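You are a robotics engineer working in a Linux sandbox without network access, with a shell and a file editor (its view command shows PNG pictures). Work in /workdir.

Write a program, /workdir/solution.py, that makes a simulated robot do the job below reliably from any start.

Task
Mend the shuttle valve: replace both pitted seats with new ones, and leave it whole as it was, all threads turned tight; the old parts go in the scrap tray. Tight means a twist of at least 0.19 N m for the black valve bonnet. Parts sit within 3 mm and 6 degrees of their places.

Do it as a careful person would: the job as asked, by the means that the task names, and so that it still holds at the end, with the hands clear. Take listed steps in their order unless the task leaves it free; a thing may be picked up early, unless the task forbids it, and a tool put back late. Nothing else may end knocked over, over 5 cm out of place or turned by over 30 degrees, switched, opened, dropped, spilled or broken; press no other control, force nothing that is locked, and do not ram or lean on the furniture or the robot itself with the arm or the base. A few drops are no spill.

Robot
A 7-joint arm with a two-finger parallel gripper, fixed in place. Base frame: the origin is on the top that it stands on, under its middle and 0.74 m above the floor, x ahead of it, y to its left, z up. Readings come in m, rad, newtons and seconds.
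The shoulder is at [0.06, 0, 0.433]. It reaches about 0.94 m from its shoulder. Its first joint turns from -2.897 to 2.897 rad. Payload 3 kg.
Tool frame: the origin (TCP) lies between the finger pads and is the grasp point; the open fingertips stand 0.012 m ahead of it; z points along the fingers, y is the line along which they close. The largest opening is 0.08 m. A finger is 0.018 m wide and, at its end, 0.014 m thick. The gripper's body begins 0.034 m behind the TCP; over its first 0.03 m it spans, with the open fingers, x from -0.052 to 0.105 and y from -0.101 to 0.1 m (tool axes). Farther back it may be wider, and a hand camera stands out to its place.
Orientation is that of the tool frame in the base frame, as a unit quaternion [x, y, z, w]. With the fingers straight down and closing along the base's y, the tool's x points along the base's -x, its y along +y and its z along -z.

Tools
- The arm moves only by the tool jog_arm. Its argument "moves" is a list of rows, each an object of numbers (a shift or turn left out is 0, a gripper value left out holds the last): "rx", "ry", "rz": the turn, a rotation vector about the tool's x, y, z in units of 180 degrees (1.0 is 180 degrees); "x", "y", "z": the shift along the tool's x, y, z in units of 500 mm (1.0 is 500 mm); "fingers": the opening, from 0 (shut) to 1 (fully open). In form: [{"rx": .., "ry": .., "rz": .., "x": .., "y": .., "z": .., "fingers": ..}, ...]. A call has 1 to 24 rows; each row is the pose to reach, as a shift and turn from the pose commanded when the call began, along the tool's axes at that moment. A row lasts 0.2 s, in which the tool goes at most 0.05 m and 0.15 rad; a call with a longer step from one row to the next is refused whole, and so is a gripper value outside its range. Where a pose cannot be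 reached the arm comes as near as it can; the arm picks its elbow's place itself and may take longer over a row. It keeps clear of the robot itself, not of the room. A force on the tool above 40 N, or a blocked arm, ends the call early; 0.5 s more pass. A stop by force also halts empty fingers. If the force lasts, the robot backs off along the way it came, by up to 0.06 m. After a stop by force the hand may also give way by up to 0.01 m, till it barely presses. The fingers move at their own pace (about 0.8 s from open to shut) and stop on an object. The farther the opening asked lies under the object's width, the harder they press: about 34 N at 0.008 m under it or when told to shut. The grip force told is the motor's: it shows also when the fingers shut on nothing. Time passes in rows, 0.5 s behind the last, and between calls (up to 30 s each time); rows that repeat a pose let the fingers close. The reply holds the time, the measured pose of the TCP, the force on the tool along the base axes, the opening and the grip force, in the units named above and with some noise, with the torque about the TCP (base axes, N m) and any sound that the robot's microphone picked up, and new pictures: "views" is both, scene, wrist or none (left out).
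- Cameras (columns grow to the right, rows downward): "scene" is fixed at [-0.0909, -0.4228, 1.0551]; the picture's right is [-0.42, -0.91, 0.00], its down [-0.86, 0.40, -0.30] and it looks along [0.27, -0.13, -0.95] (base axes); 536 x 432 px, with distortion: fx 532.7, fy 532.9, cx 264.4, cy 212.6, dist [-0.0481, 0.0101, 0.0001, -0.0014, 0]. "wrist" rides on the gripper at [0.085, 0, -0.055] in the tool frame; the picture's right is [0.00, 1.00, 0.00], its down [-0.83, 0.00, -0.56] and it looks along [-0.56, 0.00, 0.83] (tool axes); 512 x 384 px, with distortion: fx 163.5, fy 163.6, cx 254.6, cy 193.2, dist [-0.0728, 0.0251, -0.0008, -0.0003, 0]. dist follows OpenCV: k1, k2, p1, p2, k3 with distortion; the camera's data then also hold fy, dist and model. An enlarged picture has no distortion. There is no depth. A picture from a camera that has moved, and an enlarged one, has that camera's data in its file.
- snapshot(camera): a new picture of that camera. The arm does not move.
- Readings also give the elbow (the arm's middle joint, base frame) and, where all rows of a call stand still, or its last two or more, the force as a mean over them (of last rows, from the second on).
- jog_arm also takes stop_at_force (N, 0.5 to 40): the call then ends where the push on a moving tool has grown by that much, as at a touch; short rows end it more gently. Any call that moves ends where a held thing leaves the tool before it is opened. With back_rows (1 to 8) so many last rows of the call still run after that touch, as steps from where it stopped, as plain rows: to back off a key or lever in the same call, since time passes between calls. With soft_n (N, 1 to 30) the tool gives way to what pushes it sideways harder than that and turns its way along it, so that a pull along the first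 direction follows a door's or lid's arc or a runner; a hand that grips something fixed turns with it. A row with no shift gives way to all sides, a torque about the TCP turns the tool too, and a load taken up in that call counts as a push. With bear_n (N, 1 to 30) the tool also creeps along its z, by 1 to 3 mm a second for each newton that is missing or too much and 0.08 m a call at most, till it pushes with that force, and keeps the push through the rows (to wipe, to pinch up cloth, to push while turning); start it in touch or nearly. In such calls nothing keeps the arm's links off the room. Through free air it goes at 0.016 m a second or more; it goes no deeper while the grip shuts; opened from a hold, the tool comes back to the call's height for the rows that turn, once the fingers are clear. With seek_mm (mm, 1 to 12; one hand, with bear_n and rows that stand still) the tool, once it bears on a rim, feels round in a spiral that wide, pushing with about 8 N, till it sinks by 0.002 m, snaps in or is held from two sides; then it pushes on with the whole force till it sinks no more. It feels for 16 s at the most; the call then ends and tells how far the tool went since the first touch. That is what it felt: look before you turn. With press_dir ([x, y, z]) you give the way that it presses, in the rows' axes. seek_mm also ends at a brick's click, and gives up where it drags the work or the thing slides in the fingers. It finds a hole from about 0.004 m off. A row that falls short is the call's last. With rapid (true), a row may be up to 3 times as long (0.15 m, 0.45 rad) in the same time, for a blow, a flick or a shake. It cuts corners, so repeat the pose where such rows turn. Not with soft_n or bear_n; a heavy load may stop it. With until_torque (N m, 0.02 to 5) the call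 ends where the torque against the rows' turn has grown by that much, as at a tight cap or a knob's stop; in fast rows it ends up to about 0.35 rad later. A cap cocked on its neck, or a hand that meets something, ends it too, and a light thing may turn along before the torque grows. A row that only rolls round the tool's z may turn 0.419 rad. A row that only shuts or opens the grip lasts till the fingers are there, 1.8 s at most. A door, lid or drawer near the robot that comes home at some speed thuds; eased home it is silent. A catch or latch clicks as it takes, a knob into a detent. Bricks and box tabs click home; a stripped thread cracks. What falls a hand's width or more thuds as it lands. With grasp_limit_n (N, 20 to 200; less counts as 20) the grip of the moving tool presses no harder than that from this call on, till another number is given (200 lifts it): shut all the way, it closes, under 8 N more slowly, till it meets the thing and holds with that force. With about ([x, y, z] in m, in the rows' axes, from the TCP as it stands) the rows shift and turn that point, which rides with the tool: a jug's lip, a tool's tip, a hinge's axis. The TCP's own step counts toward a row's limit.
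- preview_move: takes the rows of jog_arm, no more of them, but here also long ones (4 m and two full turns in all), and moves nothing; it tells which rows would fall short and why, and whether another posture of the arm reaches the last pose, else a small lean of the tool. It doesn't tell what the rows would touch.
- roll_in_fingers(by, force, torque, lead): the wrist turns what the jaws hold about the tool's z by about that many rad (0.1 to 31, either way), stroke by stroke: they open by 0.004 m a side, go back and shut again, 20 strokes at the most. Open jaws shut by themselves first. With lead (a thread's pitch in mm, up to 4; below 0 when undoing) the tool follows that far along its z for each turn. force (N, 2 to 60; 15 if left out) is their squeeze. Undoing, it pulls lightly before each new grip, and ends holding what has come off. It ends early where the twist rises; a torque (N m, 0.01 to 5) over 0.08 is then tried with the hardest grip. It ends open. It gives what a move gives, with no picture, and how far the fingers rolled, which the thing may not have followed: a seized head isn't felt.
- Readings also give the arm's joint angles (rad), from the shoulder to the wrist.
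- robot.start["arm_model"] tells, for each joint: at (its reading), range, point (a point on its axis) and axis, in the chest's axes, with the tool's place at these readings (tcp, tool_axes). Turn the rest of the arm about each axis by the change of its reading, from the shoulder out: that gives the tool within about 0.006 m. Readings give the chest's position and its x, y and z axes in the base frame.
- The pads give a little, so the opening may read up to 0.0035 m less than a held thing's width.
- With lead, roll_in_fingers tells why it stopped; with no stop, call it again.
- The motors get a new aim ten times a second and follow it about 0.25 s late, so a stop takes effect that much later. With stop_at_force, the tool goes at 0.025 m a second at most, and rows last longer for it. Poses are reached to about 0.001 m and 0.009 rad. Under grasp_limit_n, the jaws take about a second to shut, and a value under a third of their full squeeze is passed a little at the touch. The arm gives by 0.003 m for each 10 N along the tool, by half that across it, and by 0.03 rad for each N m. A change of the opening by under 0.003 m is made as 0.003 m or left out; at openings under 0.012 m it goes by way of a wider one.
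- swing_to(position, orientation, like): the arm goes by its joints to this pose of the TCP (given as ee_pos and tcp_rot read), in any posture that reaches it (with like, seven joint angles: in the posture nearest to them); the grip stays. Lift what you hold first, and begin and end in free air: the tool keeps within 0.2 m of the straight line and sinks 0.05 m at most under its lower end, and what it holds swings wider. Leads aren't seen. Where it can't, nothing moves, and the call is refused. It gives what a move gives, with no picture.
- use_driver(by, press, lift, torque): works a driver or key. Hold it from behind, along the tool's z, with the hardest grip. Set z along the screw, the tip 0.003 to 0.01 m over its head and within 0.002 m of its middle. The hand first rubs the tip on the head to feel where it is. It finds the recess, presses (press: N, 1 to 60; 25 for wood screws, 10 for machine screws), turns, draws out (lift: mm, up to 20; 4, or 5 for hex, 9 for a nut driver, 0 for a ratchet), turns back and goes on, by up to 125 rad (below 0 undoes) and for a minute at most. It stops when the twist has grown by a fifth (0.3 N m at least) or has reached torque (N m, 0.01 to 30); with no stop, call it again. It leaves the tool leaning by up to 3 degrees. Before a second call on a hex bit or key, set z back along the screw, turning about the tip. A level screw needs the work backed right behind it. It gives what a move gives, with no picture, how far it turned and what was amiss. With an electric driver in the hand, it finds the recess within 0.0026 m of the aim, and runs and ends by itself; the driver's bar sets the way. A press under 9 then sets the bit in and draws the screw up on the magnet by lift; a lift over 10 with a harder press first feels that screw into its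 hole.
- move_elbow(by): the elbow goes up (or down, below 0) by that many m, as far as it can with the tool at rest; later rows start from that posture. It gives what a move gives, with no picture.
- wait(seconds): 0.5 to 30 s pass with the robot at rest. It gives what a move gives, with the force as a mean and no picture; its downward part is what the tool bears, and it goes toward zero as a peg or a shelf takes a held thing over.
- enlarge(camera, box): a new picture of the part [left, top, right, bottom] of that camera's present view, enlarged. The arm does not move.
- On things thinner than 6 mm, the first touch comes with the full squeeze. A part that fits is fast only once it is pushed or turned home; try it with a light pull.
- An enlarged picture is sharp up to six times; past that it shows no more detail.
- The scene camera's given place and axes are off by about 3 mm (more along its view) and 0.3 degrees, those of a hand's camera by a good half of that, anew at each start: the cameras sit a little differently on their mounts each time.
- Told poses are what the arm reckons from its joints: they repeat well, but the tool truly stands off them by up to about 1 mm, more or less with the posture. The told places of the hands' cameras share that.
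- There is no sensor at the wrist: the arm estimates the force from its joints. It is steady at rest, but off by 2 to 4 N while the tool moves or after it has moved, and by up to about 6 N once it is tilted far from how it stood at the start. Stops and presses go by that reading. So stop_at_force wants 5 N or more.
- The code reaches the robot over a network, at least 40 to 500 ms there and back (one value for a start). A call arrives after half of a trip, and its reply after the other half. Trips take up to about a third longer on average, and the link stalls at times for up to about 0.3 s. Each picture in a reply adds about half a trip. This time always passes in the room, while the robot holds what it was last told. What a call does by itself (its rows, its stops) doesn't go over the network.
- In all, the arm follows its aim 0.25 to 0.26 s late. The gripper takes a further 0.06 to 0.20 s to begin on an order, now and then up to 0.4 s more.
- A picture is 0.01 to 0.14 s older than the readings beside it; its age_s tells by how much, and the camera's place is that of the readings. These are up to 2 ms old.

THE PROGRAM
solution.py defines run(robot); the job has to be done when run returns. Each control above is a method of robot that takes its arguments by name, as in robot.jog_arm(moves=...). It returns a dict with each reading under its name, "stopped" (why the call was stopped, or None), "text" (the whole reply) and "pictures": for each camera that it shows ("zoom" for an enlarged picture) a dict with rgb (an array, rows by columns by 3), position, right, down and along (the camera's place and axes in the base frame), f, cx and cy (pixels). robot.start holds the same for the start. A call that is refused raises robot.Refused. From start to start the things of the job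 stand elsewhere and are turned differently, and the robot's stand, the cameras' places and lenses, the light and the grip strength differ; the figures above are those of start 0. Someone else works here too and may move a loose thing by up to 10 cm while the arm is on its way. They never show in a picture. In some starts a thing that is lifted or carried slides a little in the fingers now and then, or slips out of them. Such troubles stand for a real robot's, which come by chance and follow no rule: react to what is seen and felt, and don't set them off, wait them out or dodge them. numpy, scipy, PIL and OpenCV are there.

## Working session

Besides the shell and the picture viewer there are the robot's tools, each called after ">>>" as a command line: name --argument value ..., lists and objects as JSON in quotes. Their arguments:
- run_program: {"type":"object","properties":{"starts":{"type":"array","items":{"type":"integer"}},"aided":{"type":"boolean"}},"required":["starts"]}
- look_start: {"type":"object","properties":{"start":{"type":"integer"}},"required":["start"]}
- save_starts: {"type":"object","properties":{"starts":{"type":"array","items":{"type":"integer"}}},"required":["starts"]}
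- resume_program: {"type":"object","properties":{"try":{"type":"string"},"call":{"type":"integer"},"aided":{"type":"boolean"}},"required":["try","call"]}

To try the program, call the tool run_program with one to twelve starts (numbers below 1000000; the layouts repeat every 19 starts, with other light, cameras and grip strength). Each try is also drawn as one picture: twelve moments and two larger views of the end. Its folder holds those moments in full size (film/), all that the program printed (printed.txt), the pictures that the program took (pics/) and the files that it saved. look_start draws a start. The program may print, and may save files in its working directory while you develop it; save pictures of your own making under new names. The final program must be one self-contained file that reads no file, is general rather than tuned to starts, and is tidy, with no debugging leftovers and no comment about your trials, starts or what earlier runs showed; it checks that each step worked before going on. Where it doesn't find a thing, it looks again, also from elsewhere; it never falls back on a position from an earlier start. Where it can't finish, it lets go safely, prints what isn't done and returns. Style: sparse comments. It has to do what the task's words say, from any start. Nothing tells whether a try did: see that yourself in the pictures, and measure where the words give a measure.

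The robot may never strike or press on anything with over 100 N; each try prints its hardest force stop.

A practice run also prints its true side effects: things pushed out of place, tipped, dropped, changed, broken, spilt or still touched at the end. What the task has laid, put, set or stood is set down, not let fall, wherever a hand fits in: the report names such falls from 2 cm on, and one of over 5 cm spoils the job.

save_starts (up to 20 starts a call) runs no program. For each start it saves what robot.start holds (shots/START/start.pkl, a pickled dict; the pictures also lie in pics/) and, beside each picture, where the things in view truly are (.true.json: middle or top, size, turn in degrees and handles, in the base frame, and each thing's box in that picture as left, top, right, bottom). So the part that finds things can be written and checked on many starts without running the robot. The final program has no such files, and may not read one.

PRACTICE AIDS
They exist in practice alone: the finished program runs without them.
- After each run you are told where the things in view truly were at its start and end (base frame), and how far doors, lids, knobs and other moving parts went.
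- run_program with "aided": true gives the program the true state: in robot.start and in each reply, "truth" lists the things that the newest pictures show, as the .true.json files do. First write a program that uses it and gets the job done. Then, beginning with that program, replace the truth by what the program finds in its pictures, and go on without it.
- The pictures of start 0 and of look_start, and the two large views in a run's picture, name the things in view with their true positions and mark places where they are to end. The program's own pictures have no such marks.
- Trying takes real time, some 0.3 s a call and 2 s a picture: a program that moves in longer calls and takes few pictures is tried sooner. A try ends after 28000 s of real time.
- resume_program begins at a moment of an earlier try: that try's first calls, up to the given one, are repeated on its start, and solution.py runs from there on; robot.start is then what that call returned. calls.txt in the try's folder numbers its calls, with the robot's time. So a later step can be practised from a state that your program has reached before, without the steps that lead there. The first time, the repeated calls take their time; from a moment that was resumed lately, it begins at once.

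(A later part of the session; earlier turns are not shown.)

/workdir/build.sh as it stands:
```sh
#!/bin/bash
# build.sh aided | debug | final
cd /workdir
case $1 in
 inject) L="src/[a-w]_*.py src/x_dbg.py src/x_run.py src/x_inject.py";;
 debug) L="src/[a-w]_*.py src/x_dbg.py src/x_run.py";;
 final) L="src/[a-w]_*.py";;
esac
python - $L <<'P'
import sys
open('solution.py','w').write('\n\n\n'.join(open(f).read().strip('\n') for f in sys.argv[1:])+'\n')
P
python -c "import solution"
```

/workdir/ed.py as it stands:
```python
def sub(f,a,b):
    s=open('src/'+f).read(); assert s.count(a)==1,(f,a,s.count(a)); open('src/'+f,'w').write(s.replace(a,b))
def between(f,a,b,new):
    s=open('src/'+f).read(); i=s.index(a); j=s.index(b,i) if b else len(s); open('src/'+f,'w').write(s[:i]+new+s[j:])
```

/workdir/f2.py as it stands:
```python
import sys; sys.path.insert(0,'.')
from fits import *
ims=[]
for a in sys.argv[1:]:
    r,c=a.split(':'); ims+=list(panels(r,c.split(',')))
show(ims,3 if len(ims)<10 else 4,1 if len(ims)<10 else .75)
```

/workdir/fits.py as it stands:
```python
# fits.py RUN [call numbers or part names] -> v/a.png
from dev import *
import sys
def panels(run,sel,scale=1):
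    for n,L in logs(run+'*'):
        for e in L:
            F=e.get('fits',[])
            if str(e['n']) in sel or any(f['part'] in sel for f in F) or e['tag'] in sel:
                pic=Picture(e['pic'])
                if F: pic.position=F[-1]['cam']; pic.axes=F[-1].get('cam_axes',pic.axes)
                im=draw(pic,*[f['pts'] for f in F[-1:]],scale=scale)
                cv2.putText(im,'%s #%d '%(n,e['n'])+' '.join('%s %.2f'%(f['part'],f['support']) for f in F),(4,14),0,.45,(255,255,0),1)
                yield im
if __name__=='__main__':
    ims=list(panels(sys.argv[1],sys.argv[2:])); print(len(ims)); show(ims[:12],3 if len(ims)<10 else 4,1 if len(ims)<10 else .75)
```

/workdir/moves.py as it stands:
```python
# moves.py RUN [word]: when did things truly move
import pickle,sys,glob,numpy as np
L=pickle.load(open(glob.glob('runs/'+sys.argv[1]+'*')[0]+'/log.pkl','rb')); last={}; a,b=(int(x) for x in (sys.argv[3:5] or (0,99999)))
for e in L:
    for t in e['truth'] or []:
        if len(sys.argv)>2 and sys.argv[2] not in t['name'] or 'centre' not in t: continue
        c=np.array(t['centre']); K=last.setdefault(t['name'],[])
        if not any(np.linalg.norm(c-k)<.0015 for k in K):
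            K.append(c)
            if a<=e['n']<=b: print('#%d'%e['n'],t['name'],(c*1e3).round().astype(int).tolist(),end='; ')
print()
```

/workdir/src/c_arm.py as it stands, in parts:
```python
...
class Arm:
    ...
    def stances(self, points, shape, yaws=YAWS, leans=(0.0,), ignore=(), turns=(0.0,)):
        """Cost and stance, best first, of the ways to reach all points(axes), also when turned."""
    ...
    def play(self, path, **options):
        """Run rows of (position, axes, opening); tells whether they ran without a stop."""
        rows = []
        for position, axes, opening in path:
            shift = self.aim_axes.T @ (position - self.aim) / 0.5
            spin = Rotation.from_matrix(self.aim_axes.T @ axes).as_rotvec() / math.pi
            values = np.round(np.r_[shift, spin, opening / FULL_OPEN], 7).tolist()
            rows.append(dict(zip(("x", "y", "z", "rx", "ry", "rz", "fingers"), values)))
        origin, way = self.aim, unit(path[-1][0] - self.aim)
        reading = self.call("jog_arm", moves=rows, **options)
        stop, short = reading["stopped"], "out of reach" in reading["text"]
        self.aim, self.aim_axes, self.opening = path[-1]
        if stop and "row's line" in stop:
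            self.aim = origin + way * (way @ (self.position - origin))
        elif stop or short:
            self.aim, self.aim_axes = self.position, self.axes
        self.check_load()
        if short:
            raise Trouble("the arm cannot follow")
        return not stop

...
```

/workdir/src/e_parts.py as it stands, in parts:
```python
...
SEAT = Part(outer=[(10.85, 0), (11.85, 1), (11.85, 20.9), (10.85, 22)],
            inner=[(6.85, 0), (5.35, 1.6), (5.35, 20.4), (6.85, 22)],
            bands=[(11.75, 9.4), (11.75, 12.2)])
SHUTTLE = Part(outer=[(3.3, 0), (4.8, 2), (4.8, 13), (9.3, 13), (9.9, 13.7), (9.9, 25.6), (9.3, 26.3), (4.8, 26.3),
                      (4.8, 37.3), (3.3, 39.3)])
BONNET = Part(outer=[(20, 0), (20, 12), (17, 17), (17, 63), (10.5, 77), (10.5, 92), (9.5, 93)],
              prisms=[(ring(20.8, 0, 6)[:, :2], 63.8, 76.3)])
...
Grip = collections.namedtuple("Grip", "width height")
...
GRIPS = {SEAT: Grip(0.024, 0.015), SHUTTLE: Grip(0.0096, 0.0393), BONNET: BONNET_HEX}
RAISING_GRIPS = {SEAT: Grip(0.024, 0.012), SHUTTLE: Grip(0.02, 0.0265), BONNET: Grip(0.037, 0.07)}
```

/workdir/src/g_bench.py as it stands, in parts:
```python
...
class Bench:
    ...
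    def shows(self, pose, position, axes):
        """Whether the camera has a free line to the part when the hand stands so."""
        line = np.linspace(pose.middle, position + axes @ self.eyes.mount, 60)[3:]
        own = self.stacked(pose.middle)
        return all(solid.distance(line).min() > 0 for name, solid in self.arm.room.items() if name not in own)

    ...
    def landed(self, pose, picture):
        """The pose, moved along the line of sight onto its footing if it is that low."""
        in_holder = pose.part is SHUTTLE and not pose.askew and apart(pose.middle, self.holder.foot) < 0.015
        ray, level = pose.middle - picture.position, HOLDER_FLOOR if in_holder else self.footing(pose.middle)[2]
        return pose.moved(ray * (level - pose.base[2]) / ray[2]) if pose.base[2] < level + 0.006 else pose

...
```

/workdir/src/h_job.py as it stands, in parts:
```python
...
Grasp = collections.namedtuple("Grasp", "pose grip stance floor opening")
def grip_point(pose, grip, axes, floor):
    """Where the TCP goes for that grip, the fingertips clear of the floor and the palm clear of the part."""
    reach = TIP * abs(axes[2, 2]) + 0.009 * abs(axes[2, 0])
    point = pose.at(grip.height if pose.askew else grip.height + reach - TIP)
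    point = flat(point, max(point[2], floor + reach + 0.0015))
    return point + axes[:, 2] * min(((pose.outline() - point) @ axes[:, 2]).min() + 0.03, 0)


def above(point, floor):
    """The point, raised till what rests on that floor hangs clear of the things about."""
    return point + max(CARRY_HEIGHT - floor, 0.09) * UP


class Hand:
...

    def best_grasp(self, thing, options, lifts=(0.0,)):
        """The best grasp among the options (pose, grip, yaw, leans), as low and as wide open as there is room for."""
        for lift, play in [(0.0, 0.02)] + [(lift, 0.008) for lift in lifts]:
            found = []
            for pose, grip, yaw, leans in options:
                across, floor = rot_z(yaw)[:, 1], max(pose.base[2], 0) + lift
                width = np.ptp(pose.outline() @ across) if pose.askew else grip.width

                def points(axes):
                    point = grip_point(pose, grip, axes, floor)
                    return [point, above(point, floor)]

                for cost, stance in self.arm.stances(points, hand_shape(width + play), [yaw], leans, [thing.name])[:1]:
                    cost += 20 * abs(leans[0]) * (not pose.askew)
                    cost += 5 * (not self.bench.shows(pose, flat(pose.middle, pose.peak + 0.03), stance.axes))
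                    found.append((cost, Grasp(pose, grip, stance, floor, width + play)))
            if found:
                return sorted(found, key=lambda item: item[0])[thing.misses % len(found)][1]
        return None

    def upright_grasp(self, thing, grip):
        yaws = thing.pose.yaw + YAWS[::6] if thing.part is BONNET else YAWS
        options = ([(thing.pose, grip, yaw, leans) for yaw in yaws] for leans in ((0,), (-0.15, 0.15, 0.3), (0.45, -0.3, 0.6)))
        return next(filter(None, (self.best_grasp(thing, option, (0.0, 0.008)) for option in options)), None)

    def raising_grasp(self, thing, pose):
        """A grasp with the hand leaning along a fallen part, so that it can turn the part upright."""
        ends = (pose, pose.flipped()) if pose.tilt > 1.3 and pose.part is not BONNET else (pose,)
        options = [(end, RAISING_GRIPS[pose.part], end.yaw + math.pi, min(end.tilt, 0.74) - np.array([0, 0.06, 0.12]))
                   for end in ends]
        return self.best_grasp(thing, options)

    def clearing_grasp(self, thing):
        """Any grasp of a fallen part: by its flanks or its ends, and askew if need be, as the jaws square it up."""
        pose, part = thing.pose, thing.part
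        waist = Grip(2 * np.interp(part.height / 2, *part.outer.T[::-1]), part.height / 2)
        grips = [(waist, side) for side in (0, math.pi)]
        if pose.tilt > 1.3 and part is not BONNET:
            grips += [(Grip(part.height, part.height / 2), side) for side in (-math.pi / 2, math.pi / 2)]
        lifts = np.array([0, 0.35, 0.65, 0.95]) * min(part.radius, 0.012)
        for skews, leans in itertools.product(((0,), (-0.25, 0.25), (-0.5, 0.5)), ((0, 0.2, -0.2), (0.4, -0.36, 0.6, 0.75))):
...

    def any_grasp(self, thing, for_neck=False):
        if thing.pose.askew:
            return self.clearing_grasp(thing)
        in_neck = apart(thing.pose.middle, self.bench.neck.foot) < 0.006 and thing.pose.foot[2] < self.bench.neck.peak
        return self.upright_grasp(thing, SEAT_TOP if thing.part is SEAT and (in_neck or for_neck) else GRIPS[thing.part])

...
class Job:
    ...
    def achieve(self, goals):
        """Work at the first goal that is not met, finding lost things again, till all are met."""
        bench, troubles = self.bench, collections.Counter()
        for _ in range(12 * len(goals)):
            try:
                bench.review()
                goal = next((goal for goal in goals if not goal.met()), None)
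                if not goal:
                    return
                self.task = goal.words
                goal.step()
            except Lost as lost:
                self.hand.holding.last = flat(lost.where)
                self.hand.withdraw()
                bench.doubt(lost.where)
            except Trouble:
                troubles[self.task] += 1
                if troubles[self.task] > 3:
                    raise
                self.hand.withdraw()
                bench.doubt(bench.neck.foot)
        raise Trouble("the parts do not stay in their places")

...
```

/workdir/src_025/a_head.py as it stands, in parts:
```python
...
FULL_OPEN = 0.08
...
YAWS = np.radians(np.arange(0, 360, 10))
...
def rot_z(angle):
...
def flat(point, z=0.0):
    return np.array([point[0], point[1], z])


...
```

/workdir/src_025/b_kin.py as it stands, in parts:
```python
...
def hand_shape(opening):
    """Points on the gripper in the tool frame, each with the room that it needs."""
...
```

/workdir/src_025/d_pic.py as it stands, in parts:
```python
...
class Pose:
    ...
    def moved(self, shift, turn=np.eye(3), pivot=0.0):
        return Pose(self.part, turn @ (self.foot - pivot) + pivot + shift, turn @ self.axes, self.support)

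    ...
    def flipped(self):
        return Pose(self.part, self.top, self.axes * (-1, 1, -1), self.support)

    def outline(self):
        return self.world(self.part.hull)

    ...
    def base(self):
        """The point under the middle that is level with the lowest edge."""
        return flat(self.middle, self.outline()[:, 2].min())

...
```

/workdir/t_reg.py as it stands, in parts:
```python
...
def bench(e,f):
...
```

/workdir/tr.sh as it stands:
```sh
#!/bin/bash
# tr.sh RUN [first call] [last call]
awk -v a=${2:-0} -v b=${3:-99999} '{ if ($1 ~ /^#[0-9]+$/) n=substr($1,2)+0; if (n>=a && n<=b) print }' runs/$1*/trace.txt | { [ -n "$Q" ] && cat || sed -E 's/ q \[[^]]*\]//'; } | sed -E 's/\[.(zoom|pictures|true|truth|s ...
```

```bash
cd /workdir && python - <<'E'
from ed import *
sub('g_bench.py','''        return pose.moved(ray * (level - pose.base[2]) / ray[2]) if pose.base[2] < level + 0.006 else pose''','''        return pose.moved(ray * (level - pose.base[2]) / ray[2]) if in_holder or pose.base[2] < level + 0.006 else pose''')
E
./build.sh inject
```

```text
(no output)
```

>>> run_program --starts '[42,46,49,20,21,22]' --aided true

```text
start 42: the program ran to its end; ended at 1263 s after 940 calls; force stops 0; side effects: sv shuttle on the floor; picture: runs/029_start42/film.png
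truly, at the start (base frame, m): new seat middle [0.59, 0.411, 0.011], turned -178.0 degrees; new seat middle [0.435, 0.241, 0.011], turned 9.0 degrees; black valve bonnet middle [0.31, 0.255, 0.099], turned 180.0 degrees; red bonnet cap middle [0.31, 0.255, 0.139], turned 180.0 degrees; scrap tray top [0.862, 0.18, 0.004], turned -15.0 degrees; shuttle valve leaflet middle [0.453, -0.015, 0.133], turned 169.0 degrees
truly, at the end (base frame, m): new seat middle [0.59, 0.411, 0.011], turned -178.0 degrees; brass shuttle middle [0.803, 0.571, -0.73], turned -122.0 degrees; new seat middle [0.31, 0.255, 0.069], turned -1.0 degrees; black valve bonnet middle [0.65, 0.189, 0.044], turned 40.0 degrees; red bonnet cap middle [0.65, 0.189, 0.085], turned 40.0 degrees; pitted seat middle [0.831, 0.159, 0.015], turned -122.0 degrees; pitted seat middle [0.813, 0.192, 0.015], turned 34.0 degrees; scrap tray top [0.862, 0.18, 0.004], turned -15.0 degrees
INJECT shuttle [490.0, 264.0, 149.0] # 195
!! insert shuttle a part slipped out of the fingers # 195
found shuttle [393.0, 273.0, 11.0] tilt 80 # 205
!! set_aside shuttle a part slipped out of the fingers # 218
!! search shuttle the shuttle is not to be seen # 401
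!! search shuttle the shuttle is not to be seen # 579
!! search shuttle the shuttle is not to be seen # 760
!! search shuttle the shuttle is not to be seen # 940
Not done, from fitting the shuttle on: the shuttle is not to be seen.

start 46: the program ran to its end; ended at 770 s after 425 calls; force stops 0; side effects: none; picture: runs/029_start46/film.png
truly, at the start (base frame, m): new seat middle [0.689, 0.447, 0.011], turned 85.0 degrees; new seat middle [0.433, 0.234, 0.011], turned 147.0 degrees; black valve bonnet middle [0.31, 0.255, 0.099], turned 180.0 degrees; red bonnet cap middle [0.31, 0.255, 0.139], turned 180.0 degrees; scrap tray top [0.764, 0.176, 0.004], turned -174.0 degrees
truly, at the end (base frame, m): black valve bonnet middle [0.31, 0.255, 0.099], turned -100.0 degrees; red bonnet cap middle [0.31, 0.255, 0.139], turned -100.0 degrees; pitted seat middle [0.736, 0.201, 0.015], turned -104.0 degrees; pitted seat middle [0.74, 0.16, 0.015], turned 145.0 degrees; scrap tray top [0.764, 0.176, 0.004], turned -174.0 degrees; scrap tray middle [0.764, 0.176, 0.014], turned -174.0 degrees; shuttle valve leaflet middle [0.508, -0.133, 0.133], turned 173.0 degrees
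INJECT bonnet [520.0, 120.0, 178.0] # 82
!! set_aside bonnet a part slipped out of the fingers # 82
found bonnet [533.0, 104.0, 19.0] tilt 91 # 111
INJECT shuttle [352.0, 258.0, 186.0] # 152
!! insert shuttle a part slipped out of the fingers # 152
found shuttle [367.0, 342.0, 10.0] tilt 90 # 161
The valve is mended.

start 49: the program ran to its end; ended at 842 s after 395 calls; force stops 0; side effects: none; picture: runs/029_start49/film.png
truly, at the start (base frame, m): new seat middle [0.222, 0.702, 0.011], turned -95.0 degrees; new seat middle [0.252, 0.52, 0.011], turned -175.0 degrees; black valve bonnet middle [0.145, 0.31, 0.099], turned -90.0 degrees; red bonnet cap middle [0.145, 0.31, 0.139], turned -90.0 degrees; scrap tray top [0.014, 0.585, 0.004], turned 177.0 degrees; shuttle valve leaflet middle [0.406, 0.563, 0.133], turned -94.0 degrees
truly, at the end (base frame, m): new seat middle [0.144, 0.309, 0.104], turned -56.0 degrees; brass shuttle middle [0.145, 0.31, 0.087], turned -71.0 degrees; new seat middle [0.145, 0.31, 0.069], turned 79.0 degrees; black valve bonnet middle [0.045, 0.271, 0.019], turned -115.0 degrees; red bonnet cap middle [0.01, 0.29, 0.018], turned -115.0 degrees; pitted seat middle [0.027, 0.586, 0.015], turned -143.0 degrees; pitted seat middle [-0.01, 0.586, 0.015], turned 130.0 degrees; scrap tray top [0.014, 0.585, 0.004], turned 177.0 degrees; scrap tray middle [0.014, 0.585, 0.014], turned 177.0 degrees; shuttle valve leaflet middle [0.406, 0.563, 0.133], turned -94.0 degrees
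INJECT old upper seat [90.0, 407.0, 172.0] # 101
!! discard old upper seat a part slipped out of the fingers # 101
found old upper seat [41.0, 390.0, 11.0] tilt 0 # 111
INJECT bonnet [146.0, 310.0, 218.0] # 321
!! insert bonnet a part slipped out of the fingers # 321
found bonnet [45.0, 272.0, 19.0] tilt 91 # 357
!! pick bonnet the hand cannot get at the bonnet # 361
!! pick bonnet the hand cannot get at the bonnet # 369
!! pick bonnet the hand cannot get at the bonnet # 378
!! pick bonnet the hand cannot get at the bonnet # 387
Not done, from fitting the bonnet on: the hand cannot get at the bonnet.

start 20: the program ran to its end; ended at 741 s after 440 calls; force stops 0; side effects: none; picture: runs/029_start20/film.png
truly, at the start (base frame, m): new seat middle [0.326, 0.539, 0.011], turned -98.0 degrees; new seat middle [0.287, 0.302, 0.011], turned 118.0 degrees; black valve bonnet middle [0.255, 0.69, 0.099], turned 90.0 degrees; red bonnet cap middle [0.255, 0.69, 0.139], turned 90.0 degrees; scrap tray top [0.272, 0.19, 0.004], turned 22.0 degrees; shuttle valve leaflet middle [-0.062, 0.464, 0.133], turned 107.0 degrees; scrap tray middle [0.272, 0.19, 0.014], turned 22.0 degrees
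truly, at the end (base frame, m): black valve bonnet middle [0.255, 0.69, 0.099], turned 10.0 degrees; red bonnet cap middle [0.255, 0.69, 0.139], turned 10.0 degrees; pitted seat middle [0.283, 0.193, 0.015], turned -19.0 degrees; pitted seat middle [0.315, 0.207, 0.015], turned 41.0 degrees; scrap tray top [0.272, 0.19, 0.004], turned 22.0 degrees; scrap tray middle [0.272, 0.19, 0.014], turned 22.0 degrees
INJECT bonnet [225.0, 545.0, 201.0] # 85
!! set_aside bonnet a part slipped out of the fingers # 85
found bonnet [409.0, 703.0, 19.0] tilt 91 # 93
INJECT new lower seat [292.0, 610.0, 150.0] # 184
!! insert new lower seat a part slipped out of the fingers # 184
found new lower seat [320.0, 602.0, 12.0] tilt 89 # 193
The valve is mended.

start 21: the program ran to its end; ended at 753 s after 441 calls; force stops 0; side effects: none; picture: runs/029_start21/film.png
truly, at the start (base frame, m): new seat middle [0.631, 0.073, 0.011], turned 37.0 degrees; new seat middle [0.427, 0.103, 0.011], turned 108.0 degrees; black valve bonnet middle [0.64, 0.195, 0.099], turned 0.0 degrees; red bonnet cap middle [0.64, 0.195, 0.139], turned 0.0 degrees; scrap tray top [0.156, 0.278, 0.004], turned -118.0 degrees; scrap tray middle [0.156, 0.278, 0.014], turned -118.0 degrees
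truly, at the end (base frame, m): black valve bonnet middle [0.64, 0.195, 0.099], turned 30.0 degrees; red bonnet cap middle [0.64, 0.195, 0.139], turned 30.0 degrees; pitted seat middle [0.163, 0.289, 0.015], turned 137.0 degrees; pitted seat middle [0.178, 0.321, 0.015], turned 141.0 degrees; scrap tray top [0.156, 0.278, 0.004], turned -118.0 degrees; scrap tray middle [0.156, 0.278, 0.014], turned -118.0 degrees
INJECT new lower seat [550.0, 155.0, 155.0] # 185
!! insert new lower seat a part slipped out of the fingers # 185
found new lower seat [544.0, 157.0, 11.0] tilt 0 # 194
INJECT bonnet [594.0, 142.0, 202.0] # 292
!! insert bonnet a part slipped out of the fingers # 292
found bonnet [551.0, 139.0, 19.0] tilt 91 # 301
The valve is mended.

start 22: the program ran to its end; ended at 440 s after 261 calls; force stops 0; side effects: none; picture: runs/029_start22/film.png
truly, at the start (base frame, m): new seat middle [0.165, -0.337, 0.011], turned 86.0 degrees; new seat middle [0.179, -0.421, 0.011], turned 98.0 degrees; black valve bonnet middle [0.145, -0.69, 0.099], turned -90.0 degrees; red bonnet cap middle [0.145, -0.69, 0.139], turned -90.0 degrees; scrap tray top [0.002, -0.33, 0.004], turned -62.0 degrees
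truly, at the end (base frame, m): new seat middle [0.145, -0.69, 0.069], turned 65.0 degrees; brass shuttle middle [0.145, -0.69, 0.087], turned 130.0 degrees; new seat middle [0.145, -0.69, 0.104], turned 66.0 degrees; black valve bonnet middle [0.096, -0.61, 0.019], turned -25.0 degrees; red bonnet cap middle [0.077, -0.645, 0.018], turned -25.0 degrees; pitted seat middle [-0.011, -0.365, 0.015], turned -43.0 degrees; pitted seat middle [0.019, -0.36, 0.015], turned -93.0 degrees; scrap tray top [0.002, -0.33, 0.004], turned -62.0 degrees; shuttle valve leaflet middle [0.389, -0.593, 0.133], turned -83.0 degrees; scrap tray middle [0.002, -0.33, 0.014], turned -62.0 degrees
INJECT bonnet [75.0, -512.0, 189.0] # 79
!! set_aside bonnet a part slipped out of the fingers # 79
found bonnet [96.0, -611.0, 20.0] tilt 91 # 88
INJECT shuttle [134.0, -509.0, 150.0] # 130
!! insert shuttle a part slipped out of the fingers # 130
found shuttle [28.0, -539.0, 10.0] tilt 90 # 139
found new upper seat [203.0, -361.0, 11.0] tilt 0 # 236
Not done, from fitting the bonnet on: 1.0048034 is not a number from 0 to 1.
```

```bash
cd /workdir && Q=1 W=400 ./tr.sh 029_start42 204 222 | grep -v "ANY" | cut -c1-170; python moves.py 029_start42 shuttle 190 230 | head
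```

```text
 #204 wait [0.3947,0.2731,0.1307] F [-0.7,-1.3,-1.2] g 0.0797 q [0.68,0.36,0.0,2.58,0.0,0.2,-0.02]  
 match SHUTTLE sup 0.68 foot [412.0,268.3,6.0] d [0.1,0.3,-0.9] tilt 79.7 yaw 164.0 g/b 2.33 
== pick shuttle 
 #206 jog_a [0.3943,0.273,0.1302] F [-0.8,-1.4,-1.2] g 0.0397 q [0.68,0.37,0.0,2.58,0.0,0.2,-0.02]  
 #207 swing [0.393,0.2732,0.125] F [-1.4,0.1,-0.9] g 0.0397 q [0.55,0.4,0.12,2.48,0.2,0.42,-2.65]  
 #208 wait [0.3932,0.2731,0.125] F [-1.3,0.1,-1.0] g 0.0397 q [0.55,0.4,0.12,2.48,0.2,0.42,-2.64]  
 match SHUTTLE sup 0.68 foot [409.6,266.7,6.3] d [-1.9,-1.2,-0.8] tilt 79.1 yaw 164.1 g/b 2.23 
 #210 jog_a [0.3909,0.2719,0.0513] F [-0.8,-1.6,-0.1] g 0.0397 q [0.53,0.62,0.13,2.41,0.18,0.27,-2.65]  
 match SHUTTLE sup 0.69 foot [410.1,266.8,6.7] d [0.0,0.2,-0.5] tilt 79.3 yaw 163.9 g/b 2.33 
 #212 jog_a [0.3915,0.2723,0.0413] F [-1.0,-0.2,0.0] g 0.0298 q [0.55,0.66,0.12,2.4,0.22,0.25,-2.68]  
 #213 jog_a [0.3925,0.272,0.0215] F [-0.3,-0.3,1.4] g 0.0298 q [0.54,0.72,0.12,2.36,0.21,0.22,-2.68]  
 #214 jog_a [0.3926,0.272,0.0218] F [-0.1,-0.1,1.6] g 0.0182 q [0.54,0.72,0.12,2.36,0.21,0.22,-2.68]  
 #215 jog_a [0.3933,0.272,0.0362] F [-0.4,0.1,-0.3] g 0.0182 q [0.54,0.67,0.12,2.38,0.2,0.25,-2.67]  
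 #216 jog_a [0.3925,0.272,0.1315] F [-0.7,-0.5,-1.0] g 0.0182 q [0.55,0.38,0.11,2.49,0.2,0.44,-2.65]  
== set_aside shuttle
 #217 swing [0.4067,0.2603,0.1267] F [-0.1,-1.5,-1.6] g 0.0 q [0.52,0.39,0.11,2.52,0.39,0.33,-2.33] the held thing left the tool; the commanded pose is now the  ['heard: 
 #218 wait [0.4066,0.2604,0.1267] F [0.1,-1.6,-1.5] g 0.0 q [0.52,0.39,0.11,2.52,0.39,0.33,-2.33]  
!! set_aside a part slipped out of the fingers
== withdraw
 #219 jog_a [0.4062,0.2604,0.1997] F [-0.7,-1.0,-1.2] g 0.0 q [0.53,0.16,0.09,2.56,0.31,0.51,-2.25]  ['heard: thud,thud']
== doubt 
 #220 jog_a [0.4062,0.2605,0.1996] F [-0.7,-1.0,-1.2] g 0.0797 q [0.53,0.16,0.09,2.56,0.31,0.51,-2.25]  
== search shuttle
 #221 swing [0.4062,0.2603,0.3402] F [-0.5,-1.0,1.5] g 0.0797 q [0.65,0.04,-0.0,2.22,0.0,1.33,-0.0]  
 #222 wait [0.4061,0.2602,0.3402] F [-0.5,-1.0,1.6] g 0.0797 q [0.65,0.04,-0.0,2.22,0.0,1.33,-0.0]  
 match SHUTTLE sup 0.44 foot [345.8,257.9,18.0] d [0.3,0.1,0.5] tilt 88.1 yaw -1.2 g/b 1.10 
 match SHUTTLE sup 0.26 foot [327.2,219.1,22.6] d [-3.3,1.6,0.2] tilt 51.3 yaw 41.8 g/b 1.10 
 match SHUTTLE sup 0.47 foot [303.9,250.8,57.1] d [1.5,-2.9,-1.1] tilt 17.6 yaw 15.4 g/b 1.04 
 match SHUTTLE sup 0.69 foot [315.4,254.3,94.0] d [0.1,-0.1,0.9] tilt 8.1 yaw -34.8 g/b 1.02 
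 match SHUTTLE sup 0.21 foot [368.5,251.2,8.8] d [0.1,-0.1,-0.1] tilt 86.3 yaw 0.4 g/b 1.07 
 match SHUTTLE sup 0.07 foot [171.3,198.3,1.8] d [-0.3,-0.0,0.1] tilt 27.9 yaw 1.0 g/b 1.07 
 match SHUTTLE sup 0.33 foot [487.0,233.9,24.9] d [-0.5,0.1,0.2] tilt 85.8 yaw 88.6 g/b 1.14 
 match SHUTTLE sup 0.15 foot [289.9,244.0,22.1] d [-0.6,2.7,-0.8] tilt 34.2 yaw -178.4 g/b 1.10 
 match SHUTTLE sup 0.46 foot [283.7,257.3,15.3] d [0.3,0.1,0.2] tilt 78.5 yaw -172.7 g/b 1.10 
 match SHUTTLE sup 0.57 foot [602.3,422.5,1.3] d [-2.0,0.9,-0.1] tilt 37.5 yaw -135.3 g/b 1.07 
 match SHUTTLE sup 0.13 foot [152.2,529.6,2.6] d [-2.1,0.4,-0.0] tilt 49.8 yaw 87.2 g/b 1.15 
 match SHUTTLE sup 0.16 foot [124.5,513.1,2.6] d [3.2,0.2,-0.3] tilt 54.0 yaw 86.6 g/b 1.07 
 match SHUTTLE sup 0.22 foot [-182.5,522.9,2.8] d [0.2,1.1,0.1] tilt 51.6 yaw -4.9 g/b 1.27 
 match SHUTTLE sup 0.27 foot [-147.0,314.3,2.0] d [0.0,-0.8,0.0] tilt 38.3 yaw -179.7 g/b 1.23 
 match SHUTTLE sup 0.25 foot [-148.1,329.2,1.2] d [-0.1,2.7,-0.1] tilt 34.9 yaw 177.7 g/b 1.25 
 match SHUTTLE sup 0.12 foot [-173.3,422.5,4.8] d [0.1,-4.3,0.1] tilt 70.2 yaw -60.4 g/b 1.26 
 match SHUTTLE sup 0.12 foot [-171.7,520.0,6.0] d [0.6,2.0,0.5] tilt 72.9 yaw -64.6 g/b 1.26 
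#200 brass shuttle [392, 272, 11]; #223 brass shuttle [803, 571, -730]; 
```

```bash
cd /workdir && export OMP_NUM_THREADS=1 OPENBLAS_NUM_THREADS=1 && python f2.py 029_start42:205,209,211; sed -n 75,99p src/b_kin.py
```

```text
        return cls(origin, yaw, [*sides, (0, 0, 1, top), *extra])

    @classmethod
    def post(cls, origin, radius, top):
        return cls(origin, 0.0, [(*n, radius) for n in ring(1, 0, 8)] + [(0, 0, 1, top)])

    @classmethod
    def level(cls, top):
        return cls((0, 0), 0.0, [(0, 0, 1, top)])

    def distance(self, points):
        return (points @ self.normals.T - self.offsets).max(-1)


def hand_shape(opening):
    """Points on the gripper in the tool frame, each with the room that it needs."""
    side = opening / 2
    fingers = [(x, s * (side + y), z, 0.001) for x in (-0.009, 0.009) for s in (-1, 1)
               for y, z in ((0, TIP), (0.014, TIP), (0.018, -0.01), (0.03, -0.032))]
    body = grid((-0.052, -0.024, 0.004, 0.034), np.linspace(-0.101, 0.101, 11), (-0.034, -0.11), (0.003,))
    camera = grid((0.058, 0.082, 0.105), (-0.028, 0, 0.028), (-0.034, -0.085), (0.005,))
    wrist = [(0, 0, z, 0.065) for z in (-0.13, -0.19, -0.25)]
    return np.vstack([fingers, body, camera, wrist])
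```

View /workdir/v/a.png

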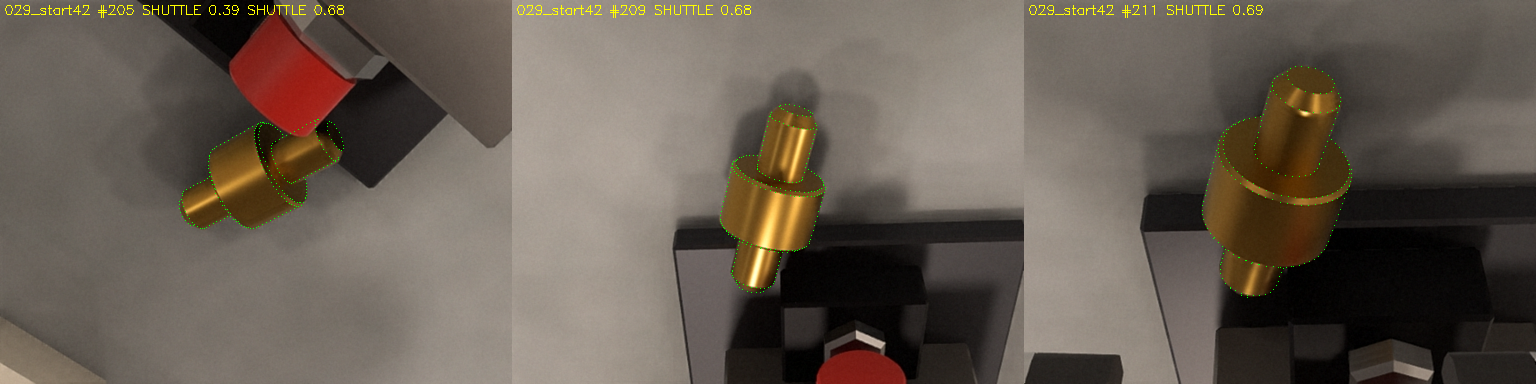

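```bash
cd /workdir && for d in runs/01[3-9]_* runs/02[0-5]_*; do grep -H "slipped\|^found" $d/printed.txt 2>/dev/null | sed -E 's#runs/##; s#/printed.txt##; s/a part slipped out of the fingers/SLIP/' ; done | cut -c1-90 | head -50; for d in runs/02[6-9]_*; do awk -v d=$d '/^INJECT/{n=$NF} /slipped/{ if ($NF!=n) print substr(d,6), $0}' $d/printed.txt; done | sed -E 's/a part slipped out of the fingers/SLIP/'
```

```text
016_start0:!! insert shuttle   SLIP t 195.6 # 82
019_start14:!! pick new lower seat   SLIP t 242.8 # 139
019_start14:!! pick new lower seat  SLIP t 549.5 # 385
019_start15:!! pick old lower seat  SLIP t 227.4 # 115
021_start7:!! pick new lower seat SLIP # 166
021_start7:found new lower seat [321.0, 275.0, 12.0] tilt 90 # 175
021_start9:!! pick new upper seat SLIP # 261
021_start9:found new upper seat [502.0, 252.0, 13.0] tilt 86 # 277
021_start9:found new upper seat [675.0, 444.0, 12.0] tilt 90 # 289
021_start9:!! pick bonnet SLIP # 372
021_start9:found bonnet [402.0, 120.0, 22.0] tilt 88 # 399
023_start10:found bonnet [146.0, -691.0, 101.0] tilt 0 # 274
023_start10:found bonnet [145.0, -690.0, 101.0] tilt 0 # 462
023_start12:found old upper seat [145.0, -704.0, 72.0] tilt 90 # 154
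023_start13:found bonnet [152.0, -286.0, 100.0] tilt 0 # 477
023_start14:found bonnet [307.0, -669.0, 102.0] tilt 0 # 218
023_start14:found bonnet [307.0, -669.0, 102.0] tilt 0 # 401
023_start17:found bonnet [145.0, -691.0, 100.0] tilt 0 # 241
023_start17:found bonnet [147.0, -691.0, 101.0] tilt 0 # 456
023_start9:found bonnet [393.0, 117.0, 100.0] tilt 0 # 210
023_start9:found old upper seat [852.0, 369.0, 12.0] tilt 90 # 258
023_start9:found bonnet [392.0, 117.0, 101.0] tilt 0 # 291
023_start9:found bonnet [393.0, 117.0, 100.0] tilt 0 # 303
023_start9:found bonnet [392.0, 116.0, 101.0] tilt 0 # 336
025_start11:found new upper seat [165.0, 690.0, 11.0] tilt 0 # 231
025_start12:!! discard old upper seat SLIP # 96
025_start12:found old upper seat [193.0, -594.0, 12.0] tilt 90 # 105
025_start13:found bonnet [152.0, -286.0, 106.0] tilt 0 # 104
025_start13:found bonnet [370.0, -600.0, 46.0] tilt 0 # 184
025_start14:!! pick new lower seat SLIP # 166
025_start14:found new lower seat [192.0, -681.0, 11.0] tilt 0 # 175
025_start18:!! pick bonnet SLIP # 231
025_start18:found bonnet [116.0, 377.0, 22.0] tilt 88 # 241
025_start18:found bonnet [116.0, 377.0, 21.0] tilt 89 # 263
025_start18:found bonnet [116.0, 376.0, 21.0] tilt 89 # 285
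025_start18:found bonnet [116.0, 377.0, 21.0] tilt 89 # 307
025_start18:found bonnet [115.0, 376.0, 21.0] tilt 88 # 329
025_start18:found bonnet [115.0, 377.0, 21.0] tilt 88 # 351
025_start18:found bonnet [115.0, 377.0, 21.0] tilt 89 # 374
025_start18:found bonnet [115.0, 377.0, 21.0] tilt 88 # 396
025_start18:found bonnet [115.0, 378.0, 21.0] tilt 89 # 419
025_start18:found bonnet [115.0, 378.0, 21.0] tilt 89 # 441
025_start18:found bonnet [115.0, 378.0, 21.0] tilt 88 # 463
025_start18:found bonnet [115.0, 378.0, 21.0] tilt 88 # 485
025_start18:found bonnet [114.0, 378.0, 21.0] tilt 88 # 508
025_start18:found bonnet [115.0, 378.0, 21.0] tilt 88 # 530
025_start18:found bonnet [114.0, 378.0, 21.0] tilt 89 # 552
025_start18:found bonnet [114.0, 379.0, 21.0] tilt 89 # 575
025_start18:found bonnet [114.0, 378.0, 21.0] tilt 88 # 597
025_start18:found bonnet [113.0, 379.0, 21.0] tilt 89 # 619
027_start42 !! pick shuttle SLIP # 248
027_start42 !! pick bonnet SLIP # 529
028_start42 !! pick shuttle SLIP # 191
029_start42 !! set_aside shuttle SLIP # 218
```

```bash
cd /workdir && ls runs/029_start49*/film | head -20; ls runs/029_start49*/pics | grep -v json | tail -8
```

```text
00_0s.png
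01_40s.png
02_66s.png
03_108s.png
04_154s.png
05_200s.png
06_280s.png
07_352s.png
08_490s.png
09_671s.png
10_744s.png
11_842s.png
414_zoom.png
418_zoom.png
423_zoom.png
427_zoom.png
432_zoom.png
436_zoom.png
442_zoom.png
446_zoom.png
```

View /workdir/runs/029_start49/film/11_842s.png

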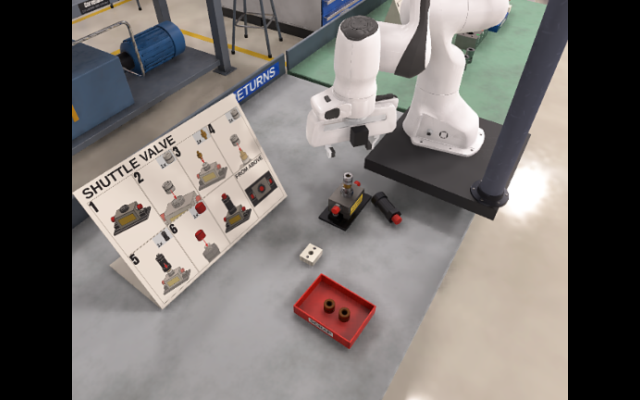

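```bash
cd /workdir && export OMP_NUM_THREADS=1 OPENBLAS_NUM_THREADS=1 && python - <<'E'
from ed import *
h='h_job.py'
between(h,'    def best_grasp(','    def any_grasp(','''    def best_grasp(self, thing, options, lifts=(0.0,)):
        """The best grasp among the options (pose, grip, yaw, leans), as low and as wide open as there is room for."""
        for lift, play in [(lifts[0], 0.02)] + [(lift, 0.008) for lift in lifts]:
            found = []
            for pose, grip, yaw, leans in options:
                across, floor = rot_z(yaw)[:, 1], max(pose.base[2], 0) + lift
                width = np.ptp(pose.outline() @ across) if pose.askew else grip.width
                opening = min(width + play, FULL_OPEN)

                def points(axes):
                    point = grip_point(pose, grip, axes, floor)
                    return [point, above(point, floor)]

                for cost, stance in self.arm.stances(points, hand_shape(opening), [yaw], leans, [thing.name])[:1]:
                    cost += 100 * abs(grip.height - options[0][1].height) + 20 * abs(leans[0]) * (not pose.askew)
                    cost += 5 * (not self.bench.shows(pose, flat(pose.middle, pose.peak + 0.03), stance.axes))
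                    found.append((cost, Grasp(pose, grip, stance, floor, opening)))
            if found:
                return sorted(found, key=lambda item: item[0])[thing.misses % len(found)][1]
        return None

    def upright_grasp(self, thing, grip):
        yaws = thing.pose.yaw + YAWS[::6] if thing.part is BONNET else YAWS
        options = ([(thing.pose, grip, yaw, leans) for yaw in yaws] for leans in ((0,), (-0.15, 0.15, 0.3), (0.45, -0.3, 0.6)))
        return next(filter(None, (self.best_grasp(thing, option, (0.0, 0.008)) for option in options)), None)

    def raising_grasp(self, thing, pose):
        """A grasp with the hand leaning along a fallen part, so that it can turn the part upright."""
        ends = (pose, pose.flipped()) if pose.tilt > 1.3 and pose.part is not BONNET else (pose,)
        options = [(end, RAISING_GRIPS[pose.part], end.yaw + math.pi, min(end.tilt, 0.74) - np.array([0, 0.06, 0.12]))
                   for end in ends]
        return self.best_grasp(thing, options)

    def clearing_grasp(self, thing):
        """Any grasp of a fallen part: by its flanks or its ends, and askew if need be, as the jaws square it up."""
        pose, part = thing.pose, thing.part
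        grips = list(itertools.product(FLANK_GRIPS[part], (0, math.pi)))
        if pose.tilt > 1.3 and part is not BONNET:
            grips += [(Grip(part.height, part.height / 2), side) for side in (-math.pi / 2, math.pi / 2)]
        for lifts, skews, leans in itertools.product(((0, 0.35), (0.65, 0.95)), ((0,), (-0.25, 0.25), (-0.5, 0.5)),
                                                     ((0, 0.2, -0.2), (0.4, -0.36, 0.6, 0.75))):
            options = [(pose, grip, pose.yaw + side + skew, leans) for grip, side in grips for skew in skews]
            grasp = self.best_grasp(thing, options, np.array(lifts) * min(part.radius, 0.012))
            if grasp:
                return grasp
        return None

''')
sub('e_parts.py','''RAISING_GRIPS = ''','''FLANK_GRIPS = {SEAT: [Grip(0.024, height) for height in (0.011, 0.006, 0.016)],
               SHUTTLE: [Grip(0.02, height) for height in (0.0197, 0.015, 0.0243)],
               BONNET: [Grip(0.034, 0.046), Grip(0.034, 0.028), Grip(0.037, 0.07)]}
RAISING_GRIPS = ''')
sub('c_arm.py','values = np.round(np.r_[shift, spin, opening / FULL_OPEN], 7).tolist()','values = np.round(np.r_[shift, spin, min(opening / FULL_OPEN, 1)], 7).tolist()')
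E
cat t_plan.py | cut -c1-220; W=130 ./tr.sh 029_start22 255 262 | grep -v ANY
```

```text
from dev import *
import sys,time,multiprocessing as mp
A=pickle.load(open('layouts.pkl','rb'))
class Fake:
    class Refused(Exception): pass
    def __init__(s,k):
        s.start=pickle.load(open(f'shots/{k}/start.pkl','rb')); s.kin=Kinematics(s.start); s.r=dict(s.start,stopped=None,text=''); s.n=0; s.low=9; s.job=None; s.hits=[]
    def put(s,p,R,q): s.n+=1; s.r=dict(s.r,ee_pos=p,tcp_rot=Rotation.from_matrix(R).as_quat(),text='',**{'joint angles':q}); return s.r
    def wait(s,seconds): return s.r
    def swing_to(s,position,like,orientation): return s.put(np.array(position),Rotation.from_quat(orientation).as_matrix(),np.array(like))
    def jog_arm(s,moves,**k):
        p0=np.array(s.r['ee_pos']); R0=Rotation.from_quat(s.r['tcp_rot']).as_matrix(); q=np.array(s.r['joint angles']); q70=q[6]
        for m in moves[::3]+moves[-1:]:
            rv=np.array([m['rx'],m['ry'],m['rz']])*math.pi; p=p0+R0@np.array([m['x'],m['y'],m['z']])*.5; R=R0@Rotation.from_rotvec(rv).as_matrix()
            c=[s.kin.inverse(p,R,q70+rv[2]+d,q) for d in(0,.15,-.15,.3,-.3)]; c=[x for x in c if x is not None]
            if not c: s.r=dict(s.r,text='out of reach'); return s.r
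            q=c[0]
        s.r['finger_gap']=m['fingers']*.08 or s.width; return s.put(p,R,q)
def make(k):
    rb=Fake(k); job=Job(rb); b=job.bench; arm=job.arm
    T={t['name']:t for t in A[k]}; l=T['shuttle valve leaflet']; ly=math.radians(l['yaw']); t=T['scrap tray']; v=T['black valve bonnet']
    def grips(w): arm.width=rb.width=rb.r['finger_gap']=w; return True
    rb.width=.036; arm.grips=grips
    b.sight=lambda pose,reach=0:pose; b.look_at_load=lambda:None; b.is_bare=lambda p:True; b.identify=lambda th,p,r:Pose(th.part,th.pose.foot,th.pose.axes,.9)
    def survey():
        arm.room['leaflet']=Solid.level(.27); b.eyes.overview=lambda:None
        for _ in itertools.islice(b.overviews(None),2): pass
        face=(*unit(np.array([0,-LEAFLET_TOP[1],LEAFLET_TOP[0]])),0.005)
        arm.room['leaflet']=Solid.box(flat(l['centre'])-rot_z(ly)@[0,0.0965,0],ly,(-.215,.215),(-.005,.198),.265,[face])
        b.note_valve(Pose(BODY,flat(v['centre']),rot_z(math.radians(v['yaw'])))); b.note(b.bonnet,Pose(BONNET,b.neck.foot,b.body.axes))
        for th,z in((b.old[0],.058),(b.shuttle,.067),(b.old[1],.093)): b.note(th,Pose(th.part,flat(b.neck.foot,z)))
        b.holder=b.note_fixture('holder',Pose(HOLDER,b.body.world(HOLDER_PLACE),b.body.axes))
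        b.note_tray(Pose(TRAY,flat(t.get('centre',t.get('top'))),rot_z(math.radians(t['yaw']))))
        for th,s in zip(b.new,[s for s in A[k] if s['name']=='new seat']): b.note(th,Pose(SEAT,flat(s['centre'])))
        b.ground+=[b.body.foot,b.holder.foot,b.tray.foot,*(s.last for s in b.new)]
        for near in (b.body.foot,b.tray.foot,b.holder.foot): next(b.overviews(near))
    b.survey=survey
    def sd(): 
        sp=job.spanner; sp.grip(); sp.turn(-STROKE); sp.grip(STROKE); sp.turn(-STROKE)
    job.spanner.screw_down=sd
    job.log=[]; w=job.hand.withdraw
    def wd():
        e=sys.exc_info()[1]
        if not isinstance(e,Lost): job.log.append(f'{job.task}: {e}')
        w()
    job.hand.withdraw=wd
    return rb,job
def trial(a):
    k,seed=a; rb,job=make(k); b=job.bench; rng=np.random.default_rng(seed); t0=time.time(); what=''
    if seed:
        victim=[b.new[0],b.shuttle,b.bonnet,b.old[1],b.new[1],b.shuttle][seed%6]; cnt=[0]; nth=2 if victim in(b.shuttle,b.bonnet) and seed%12>=6 else 1
        lift=job.hand.lift; drop={}
        def lf(thing,pose):
            lift(thing,pose)
            if thing is victim:
                cnt[0]+=1
                if cnt[0]==nth: job.arm.load=None; raise Lost(job.arm.position)
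        job.hand.lift=lf
        def search(thing):
            nonlocal what
            while True:
                p=flat(thing.last)+flat(rng.normal(0,.06,2)); pose=resting(thing.part,p,rng.uniform(0,6.28),math.pi/2)
                if min(s.distance(pose.outline()).min() for n,s in job.arm.room.items() if n!='bench')>.002: break
            what=f'{thing.name} at {np.round(b.body.local(p)[:2],2)} r={apart(p,job.arm.kin.shoulder):.2f}'; return pose
        b.search=search
    try: job.mend(); res='ok'
    except Trouble as e: res=f'FAIL {job.task}: {e}'
    return k,seed,res,what,rb.n,round(time.time()-t0),job.log
if __name__=='__main__':
    jobs=[(k,s) for k in range(19) for s in ([0] if len(sys.argv)<2 else [100*k*12+i for i in range(int(sys.argv[1]),int(sys.argv[2]))])]
    with mp.Pool() as P: R=P.map(trial,jobs,1)
    for r in R:
        if r[2]!='ok' or r[-1]: print(*r[:-1],r[-1][:1] if r[2]=='ok' else '')
    print(sum(r[2]=='ok' for r in R),'of',len(R),'max time',max(r[5] for r in R))
 #255 jog_a [0.1456,-0.6909,0.1103] F [0.2,-0.7,-1.9] g 0.0232  
 #256 jog_a [0.1459,-0.6907,0.108] F [0.9,-0.2,-0.7] g 0.0232  
== let_go new upper seat 
 #257 jog_a [0.1459,-0.6907,0.1079] F [0.8,-0.2,-0.6] g 0.0382  
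 #258 jog_a [0.1453,-0.6908,0.1498] F [-0.2,-0.1,-2.1] g 0.0382  
 match SEAT sup 0.72 foot [145.4,-690.1,93.1] d [0.2,0.5,0.1] tilt 0.0 yaw -20.0 g/b 0.99 
 #260 jog_a [0.1459,-0.6906,0.2044] F [-1.1,-0.9,-3.0] g 0.0382  
== pick bonnet 
 REFUSED jog_arm 1.0048034 is not a number from 0 to 1
== withdraw
```

```bash
cd /workdir && export OMP_NUM_THREADS=1 OPENBLAS_NUM_THREADS=1 && python - <<'E'
from ed import *
sub('c_arm.py','min(opening / FULL_OPEN, 1)]','opening / FULL_OPEN]')
sub('h_job.py','''            except Trouble:
                troubles''','''            except (Trouble, self.arm.robot.Refused):
                troubles''')
E
time python t_plan.py 2>&1 | tail -5; time python t_plan.py 1 7 2>&1 | tail -12 | cut -c1-220
```

```text
19 of 19 max time 18
Still running in the background as job /tmp/bash_jobs.1000/aea33881a668 (pid 7148).
real	1m14.113s
user	2m0.712s
sys	0m0.322s
```

```bash
cat /tmp/bash_jobs.1000/aea33881a668/stdout | cut -c1-220
```

```text
19 of 19 max time 18
5 6001 FAIL fitting the shuttle: the hand cannot get at the shuttle shuttle at [ 0.08 -0.13] r=0.28 173 53 
5 6003 FAIL putting the old upper seat in the tray: the parts do not stay in their places old upper seat at [ 0.11 -0.06] r=0.26 979 327 
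5 6004 FAIL fitting the new upper seat: the hand cannot get at the new upper seat new upper seat at [-0.42  0.22] r=0.86 148 9 
5 6006 ok new lower seat at [-0.32  0.05] r=0.71 239 6 ['fitting the new lower seat: there is no free place for the new lower seat']
6 7203 FAIL putting the old upper seat in the tray: there is no clear way for the arm old upper seat at [ 0.08 -0.12] r=0.24 84 10 
6 7204 FAIL fitting the new upper seat: the hand cannot get at the new upper seat new upper seat at [-0.53 -0.17] r=0.85 147 10 
8 9605 FAIL fitting the shuttle: the hand cannot get at the shuttle shuttle at [ 0.1  -0.01] r=0.31 118 38 
9 10804 FAIL fitting the new upper seat: the hand cannot get at the new upper seat new upper seat at [-0.51 -0.06] r=0.84 146 12 
10 12002 FAIL fitting the bonnet: the hand cannot get at the bonnet bonnet at [0.12 0.07] r=0.82 147 14 
12 14404 FAIL fitting the new upper seat: there is no clear way for the arm new upper seat at [-0.39  0.14] r=0.37 169 16 
13 15606 ok new lower seat at [-0.34  0.02] r=0.63 247 10 ['fitting the new lower seat: there is no free place for the new lower seat']
100 of 114 max time 327
```

```bash
cd /workdir && ./build.sh debug
```

```text
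(no output)
```

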